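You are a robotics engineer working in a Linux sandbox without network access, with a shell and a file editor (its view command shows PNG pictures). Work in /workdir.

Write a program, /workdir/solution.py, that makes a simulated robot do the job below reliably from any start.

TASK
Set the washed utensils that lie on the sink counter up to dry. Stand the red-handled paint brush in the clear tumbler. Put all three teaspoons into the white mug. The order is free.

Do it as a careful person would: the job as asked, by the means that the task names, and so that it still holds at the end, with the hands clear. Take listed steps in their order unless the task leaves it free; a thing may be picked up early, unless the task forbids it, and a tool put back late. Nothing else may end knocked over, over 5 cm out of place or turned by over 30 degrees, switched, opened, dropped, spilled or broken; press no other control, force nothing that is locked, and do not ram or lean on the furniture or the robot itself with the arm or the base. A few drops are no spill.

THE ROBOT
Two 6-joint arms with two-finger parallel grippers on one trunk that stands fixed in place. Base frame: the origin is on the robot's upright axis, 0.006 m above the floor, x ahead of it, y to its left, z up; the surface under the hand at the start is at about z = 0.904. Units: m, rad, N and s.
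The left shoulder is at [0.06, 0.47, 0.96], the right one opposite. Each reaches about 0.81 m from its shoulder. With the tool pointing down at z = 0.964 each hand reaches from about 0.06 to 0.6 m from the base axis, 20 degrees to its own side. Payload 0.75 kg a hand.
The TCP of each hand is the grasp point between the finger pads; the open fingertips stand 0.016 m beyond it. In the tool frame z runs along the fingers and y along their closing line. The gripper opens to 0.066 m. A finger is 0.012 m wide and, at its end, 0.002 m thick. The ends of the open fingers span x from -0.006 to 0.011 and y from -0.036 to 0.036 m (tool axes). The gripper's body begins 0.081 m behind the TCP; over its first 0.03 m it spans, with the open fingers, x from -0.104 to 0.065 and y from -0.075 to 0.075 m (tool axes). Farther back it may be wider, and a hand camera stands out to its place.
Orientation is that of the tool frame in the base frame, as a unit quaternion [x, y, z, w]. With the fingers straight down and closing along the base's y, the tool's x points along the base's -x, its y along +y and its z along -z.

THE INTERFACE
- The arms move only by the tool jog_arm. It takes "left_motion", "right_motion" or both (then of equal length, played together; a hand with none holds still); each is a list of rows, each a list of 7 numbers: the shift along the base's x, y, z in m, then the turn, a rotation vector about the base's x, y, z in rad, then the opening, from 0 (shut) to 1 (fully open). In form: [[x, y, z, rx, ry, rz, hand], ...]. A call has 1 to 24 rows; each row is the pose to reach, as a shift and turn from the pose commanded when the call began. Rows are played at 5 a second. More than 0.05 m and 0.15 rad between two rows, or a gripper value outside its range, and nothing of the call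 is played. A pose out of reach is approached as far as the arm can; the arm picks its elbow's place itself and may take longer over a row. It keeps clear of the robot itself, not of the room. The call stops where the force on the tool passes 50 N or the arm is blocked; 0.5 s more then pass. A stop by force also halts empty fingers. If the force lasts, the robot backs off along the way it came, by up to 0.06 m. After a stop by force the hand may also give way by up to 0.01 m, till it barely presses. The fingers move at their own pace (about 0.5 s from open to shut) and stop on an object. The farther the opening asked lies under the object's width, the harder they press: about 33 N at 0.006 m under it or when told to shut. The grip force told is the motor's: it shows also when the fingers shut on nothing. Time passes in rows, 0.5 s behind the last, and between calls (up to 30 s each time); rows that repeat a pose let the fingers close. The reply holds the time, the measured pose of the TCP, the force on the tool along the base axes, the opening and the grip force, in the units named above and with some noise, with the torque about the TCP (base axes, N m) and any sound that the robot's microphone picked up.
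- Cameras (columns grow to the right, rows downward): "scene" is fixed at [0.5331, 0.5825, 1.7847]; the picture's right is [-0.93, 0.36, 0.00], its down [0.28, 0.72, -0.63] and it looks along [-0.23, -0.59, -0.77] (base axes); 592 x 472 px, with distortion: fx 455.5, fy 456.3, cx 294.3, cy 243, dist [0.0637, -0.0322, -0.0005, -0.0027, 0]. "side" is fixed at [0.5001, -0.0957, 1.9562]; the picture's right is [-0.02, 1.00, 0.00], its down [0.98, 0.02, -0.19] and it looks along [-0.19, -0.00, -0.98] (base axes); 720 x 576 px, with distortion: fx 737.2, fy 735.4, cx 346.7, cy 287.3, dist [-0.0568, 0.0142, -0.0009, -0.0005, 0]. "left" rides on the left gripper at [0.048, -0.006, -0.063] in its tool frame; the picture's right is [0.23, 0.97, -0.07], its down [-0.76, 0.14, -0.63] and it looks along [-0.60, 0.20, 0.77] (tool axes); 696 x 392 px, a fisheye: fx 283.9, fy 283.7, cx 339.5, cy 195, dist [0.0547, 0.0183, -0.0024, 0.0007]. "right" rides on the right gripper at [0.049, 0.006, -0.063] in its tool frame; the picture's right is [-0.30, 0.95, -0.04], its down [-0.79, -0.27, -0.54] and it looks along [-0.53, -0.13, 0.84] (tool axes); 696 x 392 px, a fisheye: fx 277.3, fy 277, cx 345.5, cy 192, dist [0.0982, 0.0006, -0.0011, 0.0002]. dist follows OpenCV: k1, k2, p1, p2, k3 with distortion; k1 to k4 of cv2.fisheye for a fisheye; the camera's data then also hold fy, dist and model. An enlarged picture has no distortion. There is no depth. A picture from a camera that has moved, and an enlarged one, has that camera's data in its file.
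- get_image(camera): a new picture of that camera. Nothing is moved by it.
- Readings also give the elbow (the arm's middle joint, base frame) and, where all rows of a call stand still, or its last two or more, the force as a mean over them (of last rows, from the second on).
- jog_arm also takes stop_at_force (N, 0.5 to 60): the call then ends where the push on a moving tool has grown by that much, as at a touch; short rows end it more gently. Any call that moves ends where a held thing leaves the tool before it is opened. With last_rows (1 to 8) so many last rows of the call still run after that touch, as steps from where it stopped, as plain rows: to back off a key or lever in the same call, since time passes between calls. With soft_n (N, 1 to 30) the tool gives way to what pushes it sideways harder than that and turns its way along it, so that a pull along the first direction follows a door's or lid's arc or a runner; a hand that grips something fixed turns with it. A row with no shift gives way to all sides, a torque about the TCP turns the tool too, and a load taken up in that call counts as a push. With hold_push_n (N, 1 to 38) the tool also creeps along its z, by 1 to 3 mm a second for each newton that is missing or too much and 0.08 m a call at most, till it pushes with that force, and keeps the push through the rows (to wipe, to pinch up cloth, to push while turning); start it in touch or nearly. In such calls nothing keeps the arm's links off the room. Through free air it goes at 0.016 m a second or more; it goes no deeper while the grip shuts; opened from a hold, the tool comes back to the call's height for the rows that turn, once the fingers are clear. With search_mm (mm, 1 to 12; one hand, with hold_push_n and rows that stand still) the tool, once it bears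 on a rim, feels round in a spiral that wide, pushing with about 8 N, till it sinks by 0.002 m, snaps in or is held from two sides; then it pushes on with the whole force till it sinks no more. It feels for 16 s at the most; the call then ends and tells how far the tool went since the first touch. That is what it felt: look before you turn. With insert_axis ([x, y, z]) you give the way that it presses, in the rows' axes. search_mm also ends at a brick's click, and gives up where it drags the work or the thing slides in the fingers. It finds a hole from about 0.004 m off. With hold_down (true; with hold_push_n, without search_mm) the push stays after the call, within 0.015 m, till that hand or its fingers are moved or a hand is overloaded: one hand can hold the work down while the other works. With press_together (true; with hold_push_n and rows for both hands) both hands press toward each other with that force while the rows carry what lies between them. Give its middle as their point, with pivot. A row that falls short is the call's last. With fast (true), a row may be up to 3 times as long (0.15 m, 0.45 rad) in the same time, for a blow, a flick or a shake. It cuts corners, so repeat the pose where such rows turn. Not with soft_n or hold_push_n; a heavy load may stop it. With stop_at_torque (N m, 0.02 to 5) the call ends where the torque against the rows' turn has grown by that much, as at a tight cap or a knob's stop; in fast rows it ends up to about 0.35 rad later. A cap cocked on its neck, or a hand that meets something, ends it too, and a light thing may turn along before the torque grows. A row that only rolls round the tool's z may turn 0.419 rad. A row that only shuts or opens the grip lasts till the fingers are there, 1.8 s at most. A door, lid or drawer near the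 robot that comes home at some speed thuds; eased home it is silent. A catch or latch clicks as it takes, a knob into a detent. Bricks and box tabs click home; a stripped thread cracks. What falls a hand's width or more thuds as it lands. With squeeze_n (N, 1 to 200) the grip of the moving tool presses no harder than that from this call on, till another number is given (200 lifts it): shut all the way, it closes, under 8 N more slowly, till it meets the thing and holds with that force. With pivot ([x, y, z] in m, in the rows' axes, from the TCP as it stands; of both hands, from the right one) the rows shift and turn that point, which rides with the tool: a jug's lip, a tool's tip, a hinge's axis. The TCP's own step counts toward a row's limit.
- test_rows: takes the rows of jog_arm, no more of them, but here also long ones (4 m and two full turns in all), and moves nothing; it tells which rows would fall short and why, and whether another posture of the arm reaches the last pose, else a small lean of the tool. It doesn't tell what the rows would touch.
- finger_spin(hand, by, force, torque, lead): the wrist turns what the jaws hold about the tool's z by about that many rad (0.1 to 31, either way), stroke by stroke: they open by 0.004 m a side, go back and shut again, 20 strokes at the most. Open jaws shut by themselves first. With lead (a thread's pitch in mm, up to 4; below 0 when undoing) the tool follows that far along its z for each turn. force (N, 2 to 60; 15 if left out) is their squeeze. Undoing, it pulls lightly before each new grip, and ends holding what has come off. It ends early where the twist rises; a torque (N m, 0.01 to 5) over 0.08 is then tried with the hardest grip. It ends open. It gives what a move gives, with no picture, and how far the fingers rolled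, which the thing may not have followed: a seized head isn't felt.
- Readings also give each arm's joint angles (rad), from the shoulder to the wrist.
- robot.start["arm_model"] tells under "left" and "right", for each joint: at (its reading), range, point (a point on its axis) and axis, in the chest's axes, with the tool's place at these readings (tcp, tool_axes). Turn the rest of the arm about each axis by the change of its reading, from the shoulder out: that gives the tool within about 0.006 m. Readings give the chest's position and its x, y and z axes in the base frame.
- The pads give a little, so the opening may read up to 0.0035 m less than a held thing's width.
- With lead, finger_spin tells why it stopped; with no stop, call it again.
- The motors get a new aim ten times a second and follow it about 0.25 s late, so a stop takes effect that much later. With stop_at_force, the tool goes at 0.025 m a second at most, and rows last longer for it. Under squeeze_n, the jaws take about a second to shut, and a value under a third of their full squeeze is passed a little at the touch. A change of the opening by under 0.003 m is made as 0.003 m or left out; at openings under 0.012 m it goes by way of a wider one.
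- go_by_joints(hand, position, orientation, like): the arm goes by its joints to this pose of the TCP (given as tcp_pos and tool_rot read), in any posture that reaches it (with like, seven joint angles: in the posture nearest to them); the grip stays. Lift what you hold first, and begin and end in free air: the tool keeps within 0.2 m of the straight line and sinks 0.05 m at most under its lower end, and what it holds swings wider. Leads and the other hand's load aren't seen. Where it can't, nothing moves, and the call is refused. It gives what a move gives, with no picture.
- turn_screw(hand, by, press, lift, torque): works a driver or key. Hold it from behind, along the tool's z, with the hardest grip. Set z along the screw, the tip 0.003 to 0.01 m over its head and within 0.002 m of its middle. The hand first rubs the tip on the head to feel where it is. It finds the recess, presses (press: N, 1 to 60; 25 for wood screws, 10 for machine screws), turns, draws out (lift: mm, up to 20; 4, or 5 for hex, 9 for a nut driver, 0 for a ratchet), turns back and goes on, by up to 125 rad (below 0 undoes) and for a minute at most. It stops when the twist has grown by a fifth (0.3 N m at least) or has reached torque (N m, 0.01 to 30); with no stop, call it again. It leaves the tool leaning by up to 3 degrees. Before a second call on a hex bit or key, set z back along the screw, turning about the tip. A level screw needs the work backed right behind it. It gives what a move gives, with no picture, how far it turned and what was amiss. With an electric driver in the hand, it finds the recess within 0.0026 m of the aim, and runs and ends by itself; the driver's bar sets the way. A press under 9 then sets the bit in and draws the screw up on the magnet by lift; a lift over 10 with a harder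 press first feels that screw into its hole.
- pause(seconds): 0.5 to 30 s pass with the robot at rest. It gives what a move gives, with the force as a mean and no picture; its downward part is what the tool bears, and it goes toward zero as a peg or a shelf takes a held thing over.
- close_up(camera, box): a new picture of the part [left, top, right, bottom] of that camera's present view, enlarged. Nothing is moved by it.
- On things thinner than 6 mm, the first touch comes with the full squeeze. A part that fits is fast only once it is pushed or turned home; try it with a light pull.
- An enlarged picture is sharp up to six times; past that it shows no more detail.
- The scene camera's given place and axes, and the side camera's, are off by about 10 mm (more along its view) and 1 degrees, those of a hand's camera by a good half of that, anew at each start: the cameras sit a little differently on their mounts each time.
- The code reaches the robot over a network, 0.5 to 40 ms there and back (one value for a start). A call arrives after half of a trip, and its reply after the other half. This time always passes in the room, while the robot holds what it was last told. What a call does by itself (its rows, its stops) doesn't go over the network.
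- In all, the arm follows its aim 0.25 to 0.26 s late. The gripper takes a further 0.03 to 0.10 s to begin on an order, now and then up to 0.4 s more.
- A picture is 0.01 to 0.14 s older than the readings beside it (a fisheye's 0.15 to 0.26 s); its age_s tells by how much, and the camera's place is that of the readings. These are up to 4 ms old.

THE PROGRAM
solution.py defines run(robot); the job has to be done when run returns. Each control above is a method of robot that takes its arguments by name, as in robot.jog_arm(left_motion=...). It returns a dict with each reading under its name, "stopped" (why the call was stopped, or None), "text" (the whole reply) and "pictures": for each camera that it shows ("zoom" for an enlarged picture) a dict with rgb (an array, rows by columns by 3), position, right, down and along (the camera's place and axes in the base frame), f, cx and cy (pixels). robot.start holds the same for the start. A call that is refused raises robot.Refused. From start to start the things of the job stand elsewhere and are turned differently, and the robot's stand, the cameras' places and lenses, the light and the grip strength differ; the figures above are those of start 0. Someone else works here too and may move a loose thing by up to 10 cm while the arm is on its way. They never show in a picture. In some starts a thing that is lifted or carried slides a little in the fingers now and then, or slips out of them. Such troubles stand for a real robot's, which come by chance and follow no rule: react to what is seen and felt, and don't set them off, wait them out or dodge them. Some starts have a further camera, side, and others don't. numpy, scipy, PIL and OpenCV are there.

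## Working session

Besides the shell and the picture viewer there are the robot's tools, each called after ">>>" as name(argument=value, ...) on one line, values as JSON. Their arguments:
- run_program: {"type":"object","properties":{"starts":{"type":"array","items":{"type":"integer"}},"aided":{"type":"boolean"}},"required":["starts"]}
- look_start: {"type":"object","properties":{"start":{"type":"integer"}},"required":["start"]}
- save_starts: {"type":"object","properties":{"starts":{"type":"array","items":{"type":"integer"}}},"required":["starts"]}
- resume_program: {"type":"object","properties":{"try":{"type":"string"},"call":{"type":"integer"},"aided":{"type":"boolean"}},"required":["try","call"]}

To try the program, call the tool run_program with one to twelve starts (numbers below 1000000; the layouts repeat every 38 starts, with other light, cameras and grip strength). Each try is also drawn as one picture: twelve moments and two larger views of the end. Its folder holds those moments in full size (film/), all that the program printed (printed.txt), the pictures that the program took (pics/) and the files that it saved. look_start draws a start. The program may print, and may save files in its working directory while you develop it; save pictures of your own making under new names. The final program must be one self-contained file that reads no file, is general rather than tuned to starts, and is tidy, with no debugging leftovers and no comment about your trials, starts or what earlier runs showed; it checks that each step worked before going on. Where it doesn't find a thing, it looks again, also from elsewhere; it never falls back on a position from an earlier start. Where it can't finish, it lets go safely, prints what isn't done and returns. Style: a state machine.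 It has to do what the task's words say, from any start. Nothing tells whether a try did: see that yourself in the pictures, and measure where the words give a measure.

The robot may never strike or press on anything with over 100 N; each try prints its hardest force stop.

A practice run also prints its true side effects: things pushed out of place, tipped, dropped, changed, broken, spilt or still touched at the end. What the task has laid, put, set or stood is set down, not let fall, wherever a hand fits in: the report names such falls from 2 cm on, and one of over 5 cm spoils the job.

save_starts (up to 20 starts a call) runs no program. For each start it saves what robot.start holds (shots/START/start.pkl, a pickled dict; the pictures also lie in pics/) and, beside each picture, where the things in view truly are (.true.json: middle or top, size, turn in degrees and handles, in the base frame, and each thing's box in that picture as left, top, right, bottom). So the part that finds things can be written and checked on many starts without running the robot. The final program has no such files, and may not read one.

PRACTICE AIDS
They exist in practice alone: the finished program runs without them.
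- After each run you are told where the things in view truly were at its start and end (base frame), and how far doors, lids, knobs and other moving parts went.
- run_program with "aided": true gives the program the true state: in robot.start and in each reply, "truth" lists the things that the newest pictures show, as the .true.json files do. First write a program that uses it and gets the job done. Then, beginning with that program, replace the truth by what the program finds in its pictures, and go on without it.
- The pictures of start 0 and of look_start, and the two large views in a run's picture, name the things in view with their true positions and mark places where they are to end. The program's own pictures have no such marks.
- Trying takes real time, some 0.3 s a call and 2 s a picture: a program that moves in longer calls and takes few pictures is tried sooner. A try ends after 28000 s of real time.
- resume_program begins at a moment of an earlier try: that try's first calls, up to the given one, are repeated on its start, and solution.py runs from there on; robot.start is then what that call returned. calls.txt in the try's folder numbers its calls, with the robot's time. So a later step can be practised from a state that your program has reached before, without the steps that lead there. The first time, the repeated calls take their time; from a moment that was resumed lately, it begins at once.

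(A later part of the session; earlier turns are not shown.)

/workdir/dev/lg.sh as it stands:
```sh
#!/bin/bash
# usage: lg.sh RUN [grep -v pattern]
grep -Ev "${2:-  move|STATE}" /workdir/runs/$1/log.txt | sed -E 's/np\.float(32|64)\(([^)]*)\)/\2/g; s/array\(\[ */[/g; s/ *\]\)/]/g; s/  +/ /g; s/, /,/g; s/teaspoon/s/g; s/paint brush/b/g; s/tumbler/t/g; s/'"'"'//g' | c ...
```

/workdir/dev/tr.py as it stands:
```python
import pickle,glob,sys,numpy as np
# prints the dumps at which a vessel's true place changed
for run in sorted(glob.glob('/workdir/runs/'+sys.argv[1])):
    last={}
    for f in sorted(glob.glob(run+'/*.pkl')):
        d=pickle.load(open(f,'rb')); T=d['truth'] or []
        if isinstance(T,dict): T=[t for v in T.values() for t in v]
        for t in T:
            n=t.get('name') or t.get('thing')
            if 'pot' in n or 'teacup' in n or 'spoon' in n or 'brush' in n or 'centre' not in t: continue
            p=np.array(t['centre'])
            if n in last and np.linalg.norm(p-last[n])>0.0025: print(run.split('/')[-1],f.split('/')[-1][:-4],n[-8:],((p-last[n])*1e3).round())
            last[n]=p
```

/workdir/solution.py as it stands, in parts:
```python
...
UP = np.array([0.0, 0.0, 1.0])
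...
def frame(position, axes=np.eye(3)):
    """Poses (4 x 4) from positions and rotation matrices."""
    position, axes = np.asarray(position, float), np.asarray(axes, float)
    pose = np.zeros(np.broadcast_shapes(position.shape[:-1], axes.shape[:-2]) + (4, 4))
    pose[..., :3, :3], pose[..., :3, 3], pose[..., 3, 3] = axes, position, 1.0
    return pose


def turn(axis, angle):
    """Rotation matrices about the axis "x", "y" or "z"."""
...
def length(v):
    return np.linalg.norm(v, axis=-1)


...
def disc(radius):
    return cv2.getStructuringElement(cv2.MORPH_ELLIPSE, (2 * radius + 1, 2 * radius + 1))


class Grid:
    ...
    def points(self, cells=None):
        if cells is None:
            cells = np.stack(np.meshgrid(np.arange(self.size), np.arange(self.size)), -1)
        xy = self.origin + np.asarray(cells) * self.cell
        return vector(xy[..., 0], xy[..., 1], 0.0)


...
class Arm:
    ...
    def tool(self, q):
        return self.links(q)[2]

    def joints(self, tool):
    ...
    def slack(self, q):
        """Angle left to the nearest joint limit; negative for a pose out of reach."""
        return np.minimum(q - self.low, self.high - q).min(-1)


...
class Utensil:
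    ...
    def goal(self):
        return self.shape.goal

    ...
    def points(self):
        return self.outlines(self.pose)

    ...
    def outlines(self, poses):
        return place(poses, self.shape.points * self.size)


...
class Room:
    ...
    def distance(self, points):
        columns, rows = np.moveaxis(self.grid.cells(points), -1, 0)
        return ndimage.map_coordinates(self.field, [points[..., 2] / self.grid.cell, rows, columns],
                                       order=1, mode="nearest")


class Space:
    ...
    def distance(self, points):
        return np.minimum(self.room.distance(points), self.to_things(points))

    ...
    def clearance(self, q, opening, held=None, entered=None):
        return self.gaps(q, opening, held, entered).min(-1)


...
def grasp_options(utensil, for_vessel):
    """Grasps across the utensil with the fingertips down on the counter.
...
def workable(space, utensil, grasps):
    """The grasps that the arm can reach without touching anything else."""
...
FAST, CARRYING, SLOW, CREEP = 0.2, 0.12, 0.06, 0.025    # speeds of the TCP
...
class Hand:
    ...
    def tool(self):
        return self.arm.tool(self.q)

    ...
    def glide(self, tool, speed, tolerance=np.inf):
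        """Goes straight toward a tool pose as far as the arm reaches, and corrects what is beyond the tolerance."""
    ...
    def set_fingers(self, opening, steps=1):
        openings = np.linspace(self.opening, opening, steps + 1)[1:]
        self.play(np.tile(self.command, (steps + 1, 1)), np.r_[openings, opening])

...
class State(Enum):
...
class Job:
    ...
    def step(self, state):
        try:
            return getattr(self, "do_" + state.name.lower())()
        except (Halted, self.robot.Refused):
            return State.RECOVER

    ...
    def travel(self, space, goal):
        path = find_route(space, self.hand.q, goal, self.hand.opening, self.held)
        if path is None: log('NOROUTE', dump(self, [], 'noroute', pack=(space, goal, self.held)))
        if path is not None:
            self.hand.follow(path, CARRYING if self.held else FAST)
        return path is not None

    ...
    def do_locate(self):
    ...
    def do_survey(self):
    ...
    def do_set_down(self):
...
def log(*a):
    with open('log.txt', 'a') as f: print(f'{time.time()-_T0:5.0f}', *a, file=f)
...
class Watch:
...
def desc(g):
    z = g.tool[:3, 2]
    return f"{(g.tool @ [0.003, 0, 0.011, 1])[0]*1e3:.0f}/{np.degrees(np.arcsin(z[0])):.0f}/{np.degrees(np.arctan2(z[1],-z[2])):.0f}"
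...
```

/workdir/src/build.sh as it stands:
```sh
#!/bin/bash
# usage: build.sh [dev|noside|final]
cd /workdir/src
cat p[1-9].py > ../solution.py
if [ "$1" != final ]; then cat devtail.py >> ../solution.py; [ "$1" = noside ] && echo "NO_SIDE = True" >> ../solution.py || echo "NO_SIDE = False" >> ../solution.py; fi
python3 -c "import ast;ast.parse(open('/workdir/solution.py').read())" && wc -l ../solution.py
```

>>> run_program(starts=[4,16,17,18,20,21,22,23,24,25], aided=true)

```text
start 4: the program ran to its end; ended at 551 s after 360 calls; force stops 0; side effects: none; picture: runs/016_start4/film.png
truly, at the start (base frame, m): teaspoon middle [0.442, -0.057, 0.927], turned -72.0 degrees; transfer-wrapped mug middle [0.395, 0.144, 0.966], turned 60.0 degrees; teaspoon middle [0.506, -0.095, 0.927], turned -83.0 degrees; teaspoon middle [0.602, -0.182, 0.927], turned 100.0 degrees; paint brush middle [0.358, -0.045, 0.928], turned -100.0 degrees; tumbler middle [0.425, -0.215, 0.965], turned -5.0 degrees; tall steel canister lid middle [0.667, -0.327, 1.2], turned 146.0 degrees; paper towel roll middle [0.453, -0.528, 1.344], turned -179.0 degrees; tall steel canister middle [0.667, -0.327, 1.065], turned 146.0 degrees
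truly, at the end (base frame, m): teaspoon middle [0.381, 0.14, 0.983], turned -109.0 degrees; transfer-wrapped mug middle [0.395, 0.144, 0.966], turned 60.0 degrees; teaspoon middle [0.395, 0.138, 0.984], turned -72.0 degrees; teaspoon middle [0.391, 0.132, 0.982], turned -125.0 degrees; paint brush middle [0.454, -0.192, 1.022], turned 37.0 degrees; tumbler middle [0.426, -0.214, 0.965], turned -5.0 degrees; tall steel canister lid middle [0.667, -0.327, 1.2], turned 146.0 degrees; paper towel roll middle [0.453, -0.528, 1.344], turned -179.0 degrees; tall steel canister middle [0.667, -0.327, 1.065], turned 146.0 degrees
truly, parts that move: spoon drawer slides from 0 (shut) to 351 (open) mm: 0 at the start, 0 to 0 on the way, 0 at the end; microwave door turns from 0 (shut) to 100 (open) degrees: 0 at the start, 0 to 0 on the way, 0 at the end; microwave turntable turns from 0 (shut) to 90 (open) degrees: 0 at the start, 0 to 0 on the way, 0 at the end; microwave time dial turns from 0 (shut) to 330 (open) degrees: 0 at the start, 0 to 0 on the way, 0 at the end; microwave stop button slides from 0 (shut) to 2 (open) mm: -0 at the start, -0 to -0 on the way, -0 at the end
Done.
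loc sur MOVE IN cho app sur MOVE cho app gra car aim car aim car aim car aim ins rel sur MOVE set sur IN cho app gra car aim car aim ins rel sur cho fin
real time 1325 cpu 125

start 16: the program ran to its end; ended at 411 s after 261 calls; force stops 0; side effects: none; picture: runs/016_start16/film.png
truly, at the start (base frame, m): teaspoon middle [0.433, -0.177, 0.923], turned -74.0 degrees; transfer-wrapped mug middle [0.431, 0.015, 0.963], turned -172.0 degrees; teaspoon middle [0.496, -0.22, 0.923], turned -69.0 degrees; teaspoon middle [0.597, -0.151, 0.923], turned 86.0 degrees; paint brush middle [0.347, -0.224, 0.924], turned 91.0 degrees; tumbler middle [0.474, -0.333, 0.959], turned -81.0 degrees; tap spout middle [0.686, 0.573, 1.188], turned to 0.0 degrees (shut 0.0, open 60.0); tall steel canister lid middle [0.668, -0.429, 1.183], turned 161.0 degrees
truly, at the end (base frame, m): teaspoon middle [0.447, 0.029, 0.98], turned -112.0 degrees; transfer-wrapped mug middle [0.431, 0.015, 0.963], turned -172.0 degrees; teaspoon middle [0.461, 0.029, 0.982], turned -137.0 degrees; teaspoon middle [0.452, 0.023, 0.979], turned -91.0 degrees; paint brush middle [0.504, -0.318, 1.013], turned 24.0 degrees; tumbler middle [0.474, -0.333, 0.959], turned -81.0 degrees; tap spout middle [0.686, 0.573, 1.188], turned to 0.0 degrees (shut 0.0, open 60.0); tall steel canister lid middle [0.668, -0.429, 1.183], turned 161.0 degrees
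truly, parts that move: tap spout turns from 0 (shut) to 60 (open) degrees: 0 at the start, 0 to 0 on the way, 0 at the end; spoon drawer slides from 0 (shut) to 351 (open) mm: 0 at the start, 0 to 0 on the way, 0 at the end; microwave door turns from 0 (shut) to 100 (open) degrees: 0 at the start, 0 to 0 on the way, 0 at the end
Done.
loc sur IN IN IN cho app gra car rec sur IN cho fin
real time 960 cpu 95

start 17: the program ran to its end; ended at 506 s after 317 calls; force stops 0; side effects: none; picture: runs/016_start17/film.png
truly, at the start (base frame, m): teaspoon middle [0.477, -0.097, 0.92], turned -79.0 degrees; transfer-wrapped mug middle [0.409, -0.332, 0.96], turned -161.0 degrees; teaspoon middle [0.545, -0.147, 0.92], turned -83.0 degrees; teaspoon middle [0.619, -0.181, 0.92], turned -89.0 degrees; paint brush middle [0.411, -0.137, 0.921], turned -92.0 degrees; tumbler middle [0.531, 0.093, 0.958], turned -127.0 degrees; tall steel canister lid middle [0.641, -0.361, 1.18], turned -133.0 degrees; paper towel roll middle [0.482, -0.569, 1.337], turned 179.0 degrees; tall steel canister middle [0.641, -0.361, 1.051], turned -133.0 degrees; microwave door middle [0.413, -0.687, 1.064], turned to 0.0 degrees (shut 0.0, open 100.0)
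truly, at the end (base frame, m): teaspoon middle [0.434, -0.332, 0.975], turned -171.0 degrees; transfer-wrapped mug middle [0.409, -0.332, 0.96], turned -161.0 degrees; teaspoon middle [0.421, -0.337, 0.976], turned 91.0 degrees; teaspoon middle [0.426, -0.333, 0.975], turned 101.0 degrees; paint brush middle [0.567, 0.109, 1.016], turned 26.0 degrees; tumbler middle [0.535, 0.095, 0.958], turned -126.0 degrees; tall steel canister lid middle [0.641, -0.361, 1.18], turned -133.0 degrees; paper towel roll middle [0.482, -0.569, 1.337], turned 179.0 degrees; tall steel canister middle [0.641, -0.361, 1.051], turned -133.0 degrees; microwave door middle [0.413, -0.687, 1.064], turned to 0.0 degrees (shut 0.0, open 100.0)
truly, parts that move: microwave door turns from 0 (shut) to 100 (open) degrees: 0 at the start, 0 to 0 on the way, 0 at the end; spoon drawer slides from 0 (shut) to 351 (open) mm: 0 at the start, 0 to 0 on the way, 0 at the end; microwave turntable turns from 0 (shut) to 90 (open) degrees: 0 at the start, 0 to 0 on the way, 0 at the end
Done.
loc sur cho app sur IN MOVE IN MOVE IN cho app gra car aim car aim car aim ins rel sur cho fin
real time 1238 cpu 139

start 18: the program ran to its end; ended at 476 s after 314 calls; force stops 0; side effects: none; picture: runs/016_start18/film.png
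truly, at the start (base frame, m): teaspoon middle [0.42, -0.168, 0.926], turned -74.0 degrees; transfer-wrapped mug middle [0.465, 0.059, 0.966], turned -152.0 degrees; teaspoon middle [0.48, -0.137, 0.926], turned -79.0 degrees; teaspoon middle [0.57, -0.099, 0.926], turned -110.0 degrees; paint brush middle [0.307, -0.173, 0.927], turned -88.0 degrees; tumbler middle [0.427, -0.329, 0.962], turned 112.0 degrees; tall steel canister lid middle [0.593, -0.424, 1.204], turned -134.0 degrees; tall steel canister middle [0.593, -0.424, 1.067], turned -134.0 degrees; paper towel roll middle [0.413, -0.587, 1.36], turned 180.0 degrees; microwave door middle [0.346, -0.706, 1.07], turned to 0.0 degrees (shut 0.0, open 100.0); tap spout middle [0.714, 0.609, 1.192], turned to 0.0 degrees (shut 0.0, open 60.0); chalkboard sign middle [0.706, -0.207, 1.082], turned 169.0 degrees
truly, at the end (base frame, m): teaspoon middle [0.484, 0.081, 0.983], turned -140.0 degrees; transfer-wrapped mug middle [0.465, 0.059, 0.966], turned -152.0 degrees; teaspoon middle [0.496, 0.068, 0.983], turned -118.0 degrees; teaspoon middle [0.48, 0.075, 0.983], turned -137.0 degrees; paint brush middle [0.458, -0.314, 1.016], turned 28.0 degrees; tumbler middle [0.428, -0.328, 0.962], turned 112.0 degrees; tall steel canister lid middle [0.593, -0.424, 1.204], turned -134.0 degrees; tall steel canister middle [0.593, -0.424, 1.067], turned -134.0 degrees; paper towel roll middle [0.413, -0.587, 1.36], turned 180.0 degrees; microwave door middle [0.346, -0.706, 1.07], turned to 0.0 degrees (shut 0.0, open 100.0); tap spout middle [0.714, 0.609, 1.192], turned to 0.0 degrees (shut 0.0, open 60.0); chalkboard sign middle [0.706, -0.207, 1.082], turned 169.0 degrees
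truly, parts that move: microwave door turns from 0 (shut) to 100 (open) degrees: 0 at the start, 0 to 0 on the way, 0 at the end; tap spout turns from 0 (shut) to 60 (open) degrees: 0 at the start, 0 to 0 on the way, 0 at the end; spoon drawer slides from 0 (shut) to 351 (open) mm: 0 at the start, 0 to 0 on the way, 0 at the end; microwave turntable turns from 0 (shut) to 90 (open) degrees: 0 at the start, 0 to 0 on the way, 0 at the end
Done.
loc sur IN cho app sur MOVE IN MOVE cho app gra car aim car aim ins rel sur cho app gra car aim car aim ins rel sur cho sur cho fin
real time 1136 cpu 111

start 20: the program ran to its end; ended at 677 s after 413 calls; force stops 0; side effects: none; picture: runs/016_start20/film.png
truly, at the start (base frame, m): teaspoon middle [0.443, -0.102, 0.924], turned -91.0 degrees; transfer-wrapped mug middle [0.458, -0.34, 0.964], turned -22.0 degrees; teaspoon middle [0.49, -0.14, 0.924], turned -84.0 degrees; teaspoon middle [0.563, -0.153, 0.924], turned -101.0 degrees; paint brush middle [0.345, -0.162, 0.925], turned -86.0 degrees; tumbler middle [0.46, 0.055, 0.962], turned -69.0 degrees; paper towel roll middle [0.452, -0.602, 1.345], turned -179.0 degrees; tall steel canister lid middle [0.696, -0.386, 1.196], turned -120.0 degrees; tall steel canister middle [0.696, -0.386, 1.062], turned -120.0 degrees; tap spout middle [0.726, 0.601, 1.189], turned to 0.0 degrees (shut 0.0, open 60.0)
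truly, at the end (base frame, m): teaspoon middle [0.451, -0.337, 0.979], turned -155.0 degrees; transfer-wrapped mug middle [0.458, -0.34, 0.964], turned -22.0 degrees; teaspoon middle [0.436, -0.34, 0.979], turned 91.0 degrees; teaspoon middle [0.441, -0.346, 0.981], turned 120.0 degrees; paint brush middle [0.478, 0.085, 1.019], turned 59.0 degrees; tumbler middle [0.461, 0.055, 0.962], turned -69.0 degrees; paper towel roll middle [0.452, -0.602, 1.345], turned -179.0 degrees; tall steel canister lid middle [0.696, -0.386, 1.196], turned -120.0 degrees; tap spout middle [0.726, 0.601, 1.189], turned to 0.0 degrees (shut 0.0, open 60.0); tall steel canister middle [0.696, -0.386, 1.062], turned -120.0 degrees
truly, parts that move: tap spout turns from 0 (shut) to 60 (open) degrees: 0 at the start, 0 to 0 on the way, 0 at the end; spoon drawer slides from 0 (shut) to 351 (open) mm: 0 at the start, 0 to 0 on the way, 0 at the end; microwave door turns from 0 (shut) to 100 (open) degrees: 0 at the start, 0 to 0 on the way, 0 at the end; microwave turntable turns from 0 (shut) to 90 (open) degrees: 0 at the start, 0 to 0 on the way, 0 at the end
Done.
loc sur MOVE IN cho app gra rec sur MOVE IN MOVE IN cho app gra car rec sur cho app gra car aim car aim ins rel sur cho fin
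real time 1534 cpu 157

start 21: the program ran to its end; ended at 489 s after 306 calls; force stops 0; side effects: none; picture: runs/016_start21/film.png
truly, at the start (base frame, m): teaspoon middle [0.478, -0.106, 0.91], turned 108.0 degrees; transfer-wrapped mug middle [0.575, -0.412, 0.95], turned -55.0 degrees; teaspoon middle [0.563, -0.208, 0.91], turned -95.0 degrees; teaspoon middle [0.646, -0.22, 0.91], turned 76.0 degrees; paint brush middle [0.397, -0.295, 0.91], turned 97.0 degrees; tumbler middle [0.546, -0.067, 0.946], turned -172.0 degrees; tap spout middle [0.707, 0.577, 1.175], turned to 0.0 degrees (shut 0.0, open 60.0); tall steel canister lid middle [0.73, -0.419, 1.186], turned 158.0 degrees
truly, at the end (base frame, m): teaspoon middle [0.579, -0.394, 0.967], turned 180.0 degrees; transfer-wrapped mug middle [0.575, -0.412, 0.95], turned -55.0 degrees; teaspoon middle [0.572, -0.388, 0.966], turned -172.0 degrees; teaspoon middle [0.568, -0.394, 0.966], turned -147.0 degrees; paint brush middle [0.573, -0.048, 1.0], turned 35.0 degrees; tumbler middle [0.546, -0.067, 0.946], turned -172.0 degrees; tap spout middle [0.707, 0.577, 1.175], turned to 0.0 degrees (shut 0.0, open 60.0)
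truly, parts that move: tap spout turns from 0 (shut) to 60 (open) degrees: 0 at the start, 0 to 0 on the way, 0 at the end; spoon drawer slides from 0 (shut) to 351 (open) mm: 0 at the start, 0 to 0 on the way, 0 at the end; microwave door turns from 0 (shut) to 100 (open) degrees: 0 at the start, 0 to 0 on the way, 0 at the end; microwave turntable turns from 0 (shut) to 90 (open) degrees: 0 at the start, 0 to 0 on the way, 0 at the end; little fan switch turns from -22 (shut) to 22 (open) degrees: -22 at the start, -22 to -22 on the way, -22 at the end; microwave time dial turns from 0 (shut) to 330 (open) degrees: 0 at the start, 0 to 0 on the way, 0 at the end; microwave stop button slides from 0 (shut) to 2 (open) mm: -0 at the start, -0 to -0 on the way, -0 at the end
Done.
loc sur IN MOVE cho app gra car aim car aim ins rel sur cho app gra rec sur MOVE IN IN cho fin
real time 1141 cpu 117

start 22: the program ran to its end; ended at 527 s after 316 calls; force stops 0; side effects: none; picture: runs/016_start22/film.png
truly, at the start (base frame, m): teaspoon middle [0.399, -0.396, 0.909], turned 71.0 degrees; transfer-wrapped mug middle [0.52, -0.484, 0.948], turned 93.0 degrees; teaspoon middle [0.668, -0.291, 0.909], turned -94.0 degrees; teaspoon middle [0.548, -0.371, 0.909], turned 167.0 degrees; paint brush middle [0.483, -0.238, 0.91], turned 14.0 degrees; tumbler middle [0.413, -0.17, 0.946], turned -173.0 degrees; silk rose sprig middle [0.294, 0.813, 1.039], turned -88.0 degrees; silk rose sprig middle [0.356, 0.806, 1.074], turned 2.0 degrees; silk rose sprig middle [0.301, 0.867, 1.047], turned -178.0 degrees; square vase middle [0.325, 0.835, 0.991], turned -177.0 degrees; silk rose sprig middle [0.358, 0.857, 1.038], turned 92.0 degrees
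truly, at the end (base frame, m): teaspoon middle [0.527, -0.491, 0.964], turned 102.0 degrees; transfer-wrapped mug middle [0.521, -0.468, 0.948], turned 97.0 degrees; teaspoon middle [0.518, -0.499, 0.965], turned 116.0 degrees; teaspoon middle [0.536, -0.493, 0.966], turned 99.0 degrees; paint brush middle [0.508, -0.124, 1.002], turned 39.0 degrees; tumbler middle [0.482, -0.146, 0.946], turned -174.0 degrees; silk rose sprig middle [0.294, 0.813, 1.039], turned -88.0 degrees; silk rose sprig middle [0.356, 0.806, 1.074], turned 2.0 degrees; silk rose sprig middle [0.301, 0.867, 1.047], turned -178.0 degrees; square vase middle [0.325, 0.835, 0.991], turned -177.0 degrees; silk rose sprig middle [0.358, 0.857, 1.038], turned 92.0 degrees
truly, parts that move: microwave door turns from 0 (shut) to 100 (open) degrees: 0 at the start, 0 to 0 on the way, 0 at the end; spoon drawer slides from 0 (shut) to 351 (open) mm: 37.6 at the start, 37.6 to 37.6 on the way, 37.6 at the end; microwave time dial turns from 0 (shut) to 330 (open) degrees: 0 at the start, 0 to 0 on the way, 0 at the end; microwave turntable turns from 0 (shut) to 90 (open) degrees: 0 at the start, 0 to 0 on the way, 0 at the end
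Done.
loc sur cho app sur IN MOVE IN cho app gra car aim sur car aim ins rel sur MOVE cho app gra car aim car aim car aim ins rel sur cho fin
real time 1214 cpu 137

start 23: the program ran to its end; ended at 489 s after 296 calls; force stops 0; side effects: none; picture: runs/016_start23/film.png
truly, at the start (base frame, m): teaspoon middle [0.474, -0.084, 0.916], turned -79.0 degrees; transfer-wrapped mug middle [0.498, -0.269, 0.956], turned -108.0 degrees; teaspoon middle [0.543, -0.065, 0.916], turned -95.0 degrees; teaspoon middle [0.609, -0.159, 0.916], turned -82.0 degrees; paint brush middle [0.381, 0.018, 0.917], turned -84.0 degrees; tumbler middle [0.484, 0.077, 0.953], turned -93.0 degrees; tall steel canister lid middle [0.633, -0.358, 1.187], turned -161.0 degrees
truly, at the end (base frame, m): teaspoon middle [0.522, -0.247, 0.974], turned -128.0 degrees; transfer-wrapped mug middle [0.498, -0.262, 0.956], turned -107.0 degrees; teaspoon middle [0.516, -0.25, 0.973], turned 105.0 degrees; teaspoon middle [0.505, -0.251, 0.971], turned 110.0 degrees; paint brush middle [0.49, 0.112, 1.01], turned 80.0 degrees; tumbler middle [0.484, 0.078, 0.953], turned -94.0 degrees; tall steel canister lid middle [0.633, -0.358, 1.187], turned -161.0 degrees; tall steel canister middle [0.633, -0.358, 1.053], turned -161.0 degrees
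truly, parts that move: spoon drawer slides from 0 (shut) to 351 (open) mm: 65.3 at the start, 65.3 to 65.3 on the way, 65.3 at the end; microwave door turns from 0 (shut) to 100 (open) degrees: 0 at the start, 0 to 0 on the way, 0 at the end; microwave turntable turns from 0 (shut) to 90 (open) degrees: 0 at the start, 0 to 0 on the way, 0 at the end
Done.
loc sur MOVE IN MOVE IN IN IN cho fin
real time 1144 cpu 119

start 24: the program ran to its end; ended at 444 s after 265 calls; force stops 0; side effects: none; picture: runs/016_start24/film.png
truly, at the start (base frame, m): teaspoon middle [0.505, -0.14, 0.923], turned 48.0 degrees; transfer-wrapped mug middle [0.494, -0.36, 0.963], turned -157.0 degrees; teaspoon middle [0.57, -0.164, 0.923], turned -110.0 degrees; teaspoon middle [0.642, -0.239, 0.923], turned 93.0 degrees; paint brush middle [0.407, -0.2, 0.924], turned 84.0 degrees; tumbler middle [0.522, 0.018, 0.959], turned -72.0 degrees; tall steel canister lid middle [0.643, -0.459, 1.202], turned -173.0 degrees; tall steel canister middle [0.643, -0.459, 1.064], turned -173.0 degrees; paper towel roll middle [0.457, -0.623, 1.357], turned 173.0 degrees
truly, at the end (base frame, m): teaspoon middle [0.525, -0.347, 0.982], turned -166.0 degrees; transfer-wrapped mug middle [0.494, -0.36, 0.963], turned -157.0 degrees; teaspoon middle [0.522, -0.353, 0.98], turned -174.0 degrees; teaspoon middle [0.515, -0.347, 0.978], turned -149.0 degrees; paint brush middle [0.532, 0.052, 1.014], turned 76.0 degrees; tumbler middle [0.522, 0.019, 0.959], turned -73.0 degrees; tall steel canister lid middle [0.643, -0.459, 1.202], turned -173.0 degrees; tall steel canister middle [0.643, -0.459, 1.064], turned -173.0 degrees; paper towel roll middle [0.457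, -0.623, 1.357], turned 173.0 degrees
truly, parts that move: spoon drawer slides from 0 (shut) to 351 (open) mm: 0 at the start, 0 to 0 on the way, 0 at the end; microwave door turns from 0 (shut) to 100 (open) degrees: 0 at the start, 0 to 0 on the way, 0 at the end; microwave turntable turns from 0 (shut) to 90 (open) degrees: 0 at the start, 0 to 0 on the way, 0 at the end; microwave time dial turns from 0 (shut) to 330 (open) degrees: 0 at the start, 0 to 0 on the way, 0 at the end; microwave stop button slides from 0 (shut) to 2 (open) mm: -0 at the start, -0 to -0 on the way, -0 at the end
Done.
loc sur IN MOVE IN MOVE IN IN cho fin
real time 1003 cpu 104

start 25: the program ran to its end; ended at 437 s after 291 calls; force stops 0; side effects: none; picture: runs/016_start25/film.png
truly, at the start (base frame, m): teaspoon middle [0.338, -0.09, 0.924], turned -101.0 degrees; transfer-wrapped mug middle [0.456, -0.319, 0.964], turned 165.0 degrees; teaspoon middle [0.516, -0.163, 0.924], turned 96.0 degrees; teaspoon middle [0.571, -0.241, 0.924], turned -73.0 degrees; paint brush middle [0.436, -0.147, 0.925], turned -78.0 degrees; tumbler middle [0.527, 0.002, 0.962], turned -172.0 degrees; tall steel canister lid middle [0.623, -0.428, 1.201], turned 149.0 degrees; tall steel canister middle [0.623, -0.428, 1.064], turned 149.0 degrees; paper towel roll middle [0.421, -0.611, 1.35], turned 176.0 degrees
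truly, at the end (base frame, m): teaspoon middle [0.483, -0.326, 0.979], turned 121.0 degrees; transfer-wrapped mug middle [0.456, -0.319, 0.964], turned 165.0 degrees; teaspoon middle [0.479, -0.319, 0.979], turned -140.0 degrees; teaspoon middle [0.476, -0.311, 0.981], turned -146.0 degrees; paint brush middle [0.534, 0.035, 1.018], turned 80.0 degrees; tumbler middle [0.527, 0.001, 0.962], turned -172.0 degrees; tall steel canister lid middle [0.623, -0.428, 1.201], turned 149.0 degrees; tall steel canister middle [0.623, -0.428, 1.064], turned 149.0 degrees; paper towel roll middle [0.421, -0.611, 1.35], turned 176.0 degrees
truly, parts that move: spoon drawer slides from 0 (shut) to 351 (open) mm: 52.9 at the start, 52.9 to 52.9 on the way, 52.9 at the end; microwave door turns from 0 (shut) to 100 (open) degrees: 0 at the start, 0 to 0 on the way, 0 at the end; microwave turntable turns from 0 (shut) to 90 (open) degrees: 0 at the start, 0 to 0 on the way, 0 at the end
Done.
loc sur IN IN MOVE IN MOVE IN cho fin
real time 1081 cpu 99
```

```bash
cd /workdir/dev && python3 tr.py '016_*' | head -14; grep -E 'NOROUTE|NOPLAN|again' ../runs/016_*/log.txt | cut -c9-70; W=140 ./lg.sh 016_start22 '  move|spoons|STATE|rim (t|jar)' | awk '/hover 1[5-9]/{f=1} f' | head -22; W=140 ./lg.sh 016_start18 | grep survey | tail -2
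```

```text
016_start17 031_survey tumbler [4. 2. 0.]
016_start22 001_survey se sprig [62. -7. 35.]
016_start22 001_survey se sprig [-55.  61. -27.]
016_start22 001_survey se sprig [ 57. -10.  -9.]
016_start22 002_hover tumbler [68. 23.  0.]
016_start22 002_hover se sprig [-64. -44.   1.]
016_start22 002_hover se sprig [62. -7. 35.]
016_start22 002_hover se sprig [-55.  61. -27.]
016_start22 002_hover se sprig [ 57. -10.  -9.]
016_start22 003_survey se sprig [-64. -44.   1.]
016_start22 003_survey se sprig [62. -7. 35.]
016_start22 003_survey se sprig [-55.  61. -27.]
016_start22 004_hover se sprig [ -7. -54.  -8.]
016_start22 004_hover se sprig [62. -7. 35.]
016_start20/log.txt:  615 again 0.19539747
016_start21/log.txt:  706 again 0.32248285
 767 hover 17 0.70 [0.2 0.6]
 767 rim mug side 0.82 1.00 [1. 1.]
 786 shut 5.9 20.8 tip -0.3 off [-0.1 -1.8 0.3]
 792 held 18 0.62 open 5.6 tip [ 1. 3. -1.] roll -11
 792 carry (0.5,[-0.091,0.281,-0.955])
 802 held 19 0.68 open 5.6 tip [0. 0. 1.] roll -11
 802 rim mug right 0.32 0.59 [0. 1.]
 872 survey 20 [(b,[0.474,-0.237])] [s,s] [(jar,[0.642,-0.118]),(mug,[0.517,-0.485]),(t,[0.473,-0.145])]
 872 carry (0.7,[-0.091,0.281,-0.955])
 905 held 21 0.69 open 5.6 tip [ 0. 0. -2.] roll -15
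 905 rim mug right 0.43 0.55 [1. 2.]
 905 rim mug scene 0.64 0.76 [1. 1.]
 917 bottom 22 0.0056 [ 0. -0. -0.]
 917 rim mug side 0.59 0.39 [-0. -1.]
 971 survey 23 [(b,[0.474,-0.236])] [s,s] [(jar,[0.642,-0.118]),(mug,[0.517,-0.486]),(t,[0.474,-0.146])]
 975 plans [(3.1,-28/10/7,28/-20/0),(8.9,-29/-20/21,None)]
 998 hover 24 0.80 [-0.8 -0.6]
 998 rim mug side 0.92 0.71 [-2. 2.]
 1010 shut 21.8 18.7 tip 0.0 off [-0.4 0.2 -0.1]
 1017 held 25 0.75 open 21.5 tip [-1. 1. -1.] roll -3
 1029 held 26 0.52 open 21.5 tip [ 1. -0. 1.] roll 5
 1050 laid 0.70 [-2.2 1. ]
 1066 survey 31 [] [b] [(jar,[0.594,0.05]),(mug,[0.481,0.063]),(t,[0.426,-0.33])]
 1114 survey 32 [] [s,s,b] [(jar,[0.594,0.05]),(mug,[0.481,0.065]),(t,[0.426,-0.329])]
```

```bash
cd /workdir/dev && sed -i "s/if 'pot' in n or 'teacup' in n or 'spoon' in n or 'brush' in n or/if not n.endswith(('mug','tumbler','canister','sign','cloves')) or/" tr.py && python3 tr.py '016_*' | head -14; cat > flip.py <<'E'

def run(robot):
    j = Job(Watch(robot)); j.do_locate(); j.do_survey(); hand, arm = j.hand, j.arm; used = []
    for k in range(3):
        opts = [(g.cost - (np.arctan2(g.tool[1, 2], -g.tool[2, 2]) / 0.25) ** 2 * 2.5, u, g) for u in j.scene.lying if u.goal.count == 3 and all(length(u.pose[:2, 3] - p) > 0.07 for p in used)
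                for g in workable(j.space(u), u, grasp_options(u, False)) if abs(g.tool[1, 2]) < 0.5 and abs(g.tool[0, 2]) < 0.2]
        if not opts: break
        _, j.target, j.grasp = min(opts, key=lambda o: o[0]); j.missed_at.append(j.target.pose[:3, 3]); log('flip', desc(j.grasp))
        if j.step(State.APPROACH) is not State.GRASP or j.step(State.GRASP) is not State.CARRY:
            j.step(State.RECOVER); j.do_survey(); continue
        space, room, n = j.space(), j.scene.room, 30000
        cells = room.grid.points()[cv2.erode((room.outside == 0).astype(np.uint8), disc(4)) > 0]
        r = j.random
        P = frame(cells[r.integers(len(cells), size=n)] + r.uniform(0.025, 0.06, n)[:, None] * UP, turn('z', r.uniform(0, 6.3, n)) @ turn('x', r.choice([-1, 1], n) * r.uniform(1.5, 2.3, n)))
        P = P[space.distance(j.held.outlines(P)[:, ::8] * [1, 1, 0]).min(1) > 0.02]
        q = arm.joints(P @ np.linalg.inv(j.held.pose)); ok = arm.slack(q) > 0.03; P, q = P[ok][:1500], q[ok][:1500]
        ok = space.clearance(q, 0.03, j.held) > 0.01; P, q = P[ok], q[ok]
        for i in np.argsort(P[:, 2, 2] + 3 * P[:, 2, 3])[:5]:
            if j.travel(space, q[i]):
                log('turned', P[i, 2, 2:]); used.append(P[i, :2, 3]); hand.set_fingers(0.03, 2); j.held = None
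                hand.glide(frame(0.04 * UP) @ hand.tool, SLOW); break
        else:
            j.regrasp = None; j.do_set_down(); used.append(hand.tool[:2, 3])
        j.do_survey()
        print(len(j.scene.lying), [(t['tilt'], round(t['foot_top_z'][1] - t['foot_top_z'][0], 3)) for t in j.robot.truth if t['name'] == 'teaspoon'])
E
../src/build.sh dev; cat flip.py >> ../solution.py
```

```text
016_start17 031_survey tumbler [4. 2. 0.]
016_start22 002_hover tumbler [68. 23.  0.]
016_start22 015_bottom pped mug [ 1. 16.  0.]
016_start23 021_bottom pped mug [0. 7. 0.]
1691 ../solution.py
```

>>> run_program(starts=[13,24,25], aided=true)

```text
start 13: the program ran to its end; ended at 214 s after 141 calls; force stops 0; side effects: none; picture: runs/017_start13/film.png
truly, at the start (base frame, m): teaspoon middle [0.429, -0.21, 0.926], turned -74.0 degrees; transfer-wrapped mug middle [0.414, -0.37, 0.966], turned 13.0 degrees; teaspoon middle [0.35, -0.1, 0.926], turned 64.0 degrees; teaspoon middle [0.612, -0.259, 0.926], turned -76.0 degrees; paint brush middle [0.495, -0.22, 0.927], turned -86.0 degrees; tumbler middle [0.507, -0.04, 0.963], turned 91.0 degrees; tap spout middle [0.706, 0.56, 1.191], turned to 0.0 degrees (shut 0.0, open 60.0); tall steel canister lid middle [0.618, -0.471, 1.205], turned 167.0 degrees
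truly, at the end (base frame, m): teaspoon middle [0.412, -0.156, 0.927], turned 132.0 degrees; transfer-wrapped mug middle [0.414, -0.37, 0.966], turned 13.0 degrees; teaspoon middle [0.57, -0.173, 0.926], turned 87.0 degrees; teaspoon middle [0.559, -0.297, 0.926], turned 65.0 degrees; paint brush middle [0.495, -0.22, 0.927], turned -86.0 degrees; tumbler middle [0.507, -0.04, 0.963], turned 91.0 degrees; microwave door middle [0.399, -0.77, 1.07], turned to 0.0 degrees (shut 0.0, open 100.0); paper towel roll middle [0.461, -0.648, 1.34], turned -178.0 degrees; tall steel canister lid middle [0.618, -0.471, 1.205], turned 167.0 degrees; tall steel canister middle [0.618, -0.471, 1.067], turned 167.0 degrees; tap spout middle [0.706, 0.56, 1.191], turned to 0.0 degrees (shut 0.0, open 60.0); little fan switch middle [0.427, -0.917, 1.262], turned to -22.0 degrees (shut -22.0, open 22.0); microwave turntable middle [0.575, -0.771, 0.968], turned to 0.0 degrees (shut 0.0, open 90.0)
truly, parts that move: tap spout turns from 0 (shut) to 60 (open) degrees: 0 at the start, 0 to 0 on the way, 0 at the end; spoon drawer slides from 0 (shut) to 351 (open) mm: 59 at the start, 59 to 59 on the way, 59 at the end; microwave door turns from 0 (shut) to 100 (open) degrees: 0 at the start, 0 to 0 on the way, 0 at the end; little fan switch turns from -22 (shut) to 22 (open) degrees: -22 at the start, -22 to -22 on the way, -22 at the end; microwave turntable turns from 0 (shut) to 90 (open) degrees: 0 at the start, 0 to 0 on the way, 0 at the end
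4 [(0, 0.014), (18, 0.023), (0, 0.014)]
4 [(176, 0.022), (18, 0.023), (0, 0.014)]
4 [(176, 0.022), (13, 0.021), (13, 0.021)]

start 24: the program ran to its end; ended at 256 s after 148 calls; force stops 0; side effects: none; picture: runs/017_start24/film.png
truly, at the start (base frame, m): teaspoon middle [0.505, -0.14, 0.923], turned 48.0 degrees; transfer-wrapped mug middle [0.494, -0.36, 0.963], turned -157.0 degrees; teaspoon middle [0.57, -0.164, 0.923], turned -110.0 degrees; teaspoon middle [0.642, -0.239, 0.923], turned 93.0 degrees; paint brush middle [0.407, -0.2, 0.924], turned 84.0 degrees; tumbler middle [0.522, 0.018, 0.959], turned -72.0 degrees; tall steel canister lid middle [0.643, -0.459, 1.202], turned -173.0 degrees; tall steel canister middle [0.643, -0.459, 1.064], turned -173.0 degrees; paper towel roll middle [0.457, -0.623, 1.357], turned 173.0 degrees
truly, at the end (base frame, m): teaspoon middle [0.638, -0.155, 0.923], turned 95.0 degrees; transfer-wrapped mug middle [0.494, -0.36, 0.963], turned -157.0 degrees; teaspoon middle [0.423, -0.312, 0.923], turned 84.0 degrees; teaspoon middle [0.454, -0.343, 0.923], turned -105.0 degrees; paint brush middle [0.407, -0.2, 0.924], turned 83.0 degrees; tumbler middle [0.522, 0.018, 0.959], turned -72.0 degrees; tall steel canister lid middle [0.643, -0.459, 1.202], turned -173.0 degrees; microwave door middle [0.377, -0.733, 1.067], turned to 0.0 degrees (shut 0.0, open 100.0); paper towel roll middle [0.457, -0.623, 1.357], turned 173.0 degrees; tall steel canister middle [0.643, -0.459, 1.064], turned -173.0 degrees
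truly, parts that move: spoon drawer slides from 0 (shut) to 351 (open) mm: 0 at the start, 0 to 0 on the way, 0 at the end; microwave door turns from 0 (shut) to 100 (open) degrees: 0 at the start, 0 to 0 on the way, 0 at the end; microwave turntable turns from 0 (shut) to 90 (open) degrees: 0 at the start, 0 to 0 on the way, 0 at the end
3 [(0, 0.014), (0, 0.014), (5, 0.017)]
4 [(0, 0.014), (18, 0.023), (18, 0.023)]
2 [(0, 0.014), (18, 0.023), (18, 0.023)]

start 25: the program ran to its end; ended at 238 s after 149 calls; force stops 0; side effects: none; picture: runs/017_start25/film.png
truly, at the start (base frame, m): teaspoon middle [0.338, -0.09, 0.924], turned -101.0 degrees; transfer-wrapped mug middle [0.456, -0.319, 0.964], turned 165.0 degrees; teaspoon middle [0.516, -0.163, 0.924], turned 96.0 degrees; teaspoon middle [0.571, -0.241, 0.924], turned -73.0 degrees; paint brush middle [0.436, -0.147, 0.925], turned -78.0 degrees; tumbler middle [0.527, 0.002, 0.962], turned -172.0 degrees; tall steel canister lid middle [0.623, -0.428, 1.201], turned 149.0 degrees; tall steel canister middle [0.623, -0.428, 1.064], turned 149.0 degrees; paper towel roll middle [0.421, -0.611, 1.35], turned 176.0 degrees
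truly, at the end (base frame, m): teaspoon middle [0.43, -0.376, 0.925], turned 104.0 degrees; transfer-wrapped mug middle [0.457, -0.319, 0.964], turned 165.0 degrees; teaspoon middle [0.397, 0.029, 0.925], turned -103.0 degrees; teaspoon middle [0.542, -0.156, 0.924], turned 71.0 degrees; paint brush middle [0.436, -0.147, 0.925], turned -78.0 degrees; tumbler middle [0.527, 0.002, 0.962], turned -172.0 degrees; tall steel canister lid middle [0.623, -0.428, 1.201], turned 149.0 degrees; tall steel canister middle [0.623, -0.428, 1.064], turned 149.0 degrees; chalkboard sign middle [0.743, -0.185, 1.086], turned -174.0 degrees; jar of cloves middle [0.669, -0.014, 0.966], turned -142.0 degrees; spoon drawer middle [0.43, -0.211, 0.762], slid to 0.0529 (shut 0.0, open 0.351); terracotta pot middle [0.808, 0.035, 1.044], turned -159.0 degrees; terracotta pot middle [0.808, 0.035, 1.003], turned -159.0 degrees; terracotta pot middle [0.808, 0.035, 0.962], turned -159.0 degrees
truly, parts that move: spoon drawer slides from 0 (shut) to 351 (open) mm: 52.9 at the start, 52.9 to 52.9 on the way, 52.9 at the end; microwave door turns from 0 (shut) to 100 (open) degrees: 0 at the start, 0 to 0 on the way, 0 at the end; microwave turntable turns from 0 (shut) to 90 (open) degrees: 0 at the start, 0 to 0 on the way, 0 at the end
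3 [(176, 0.023), (0, 0.015), (0, 0.015)]
2 [(176, 0.023), (176, 0.023), (0, 0.015)]
3 [(176, 0.023), (176, 0.023), (5, 0.017)]
```

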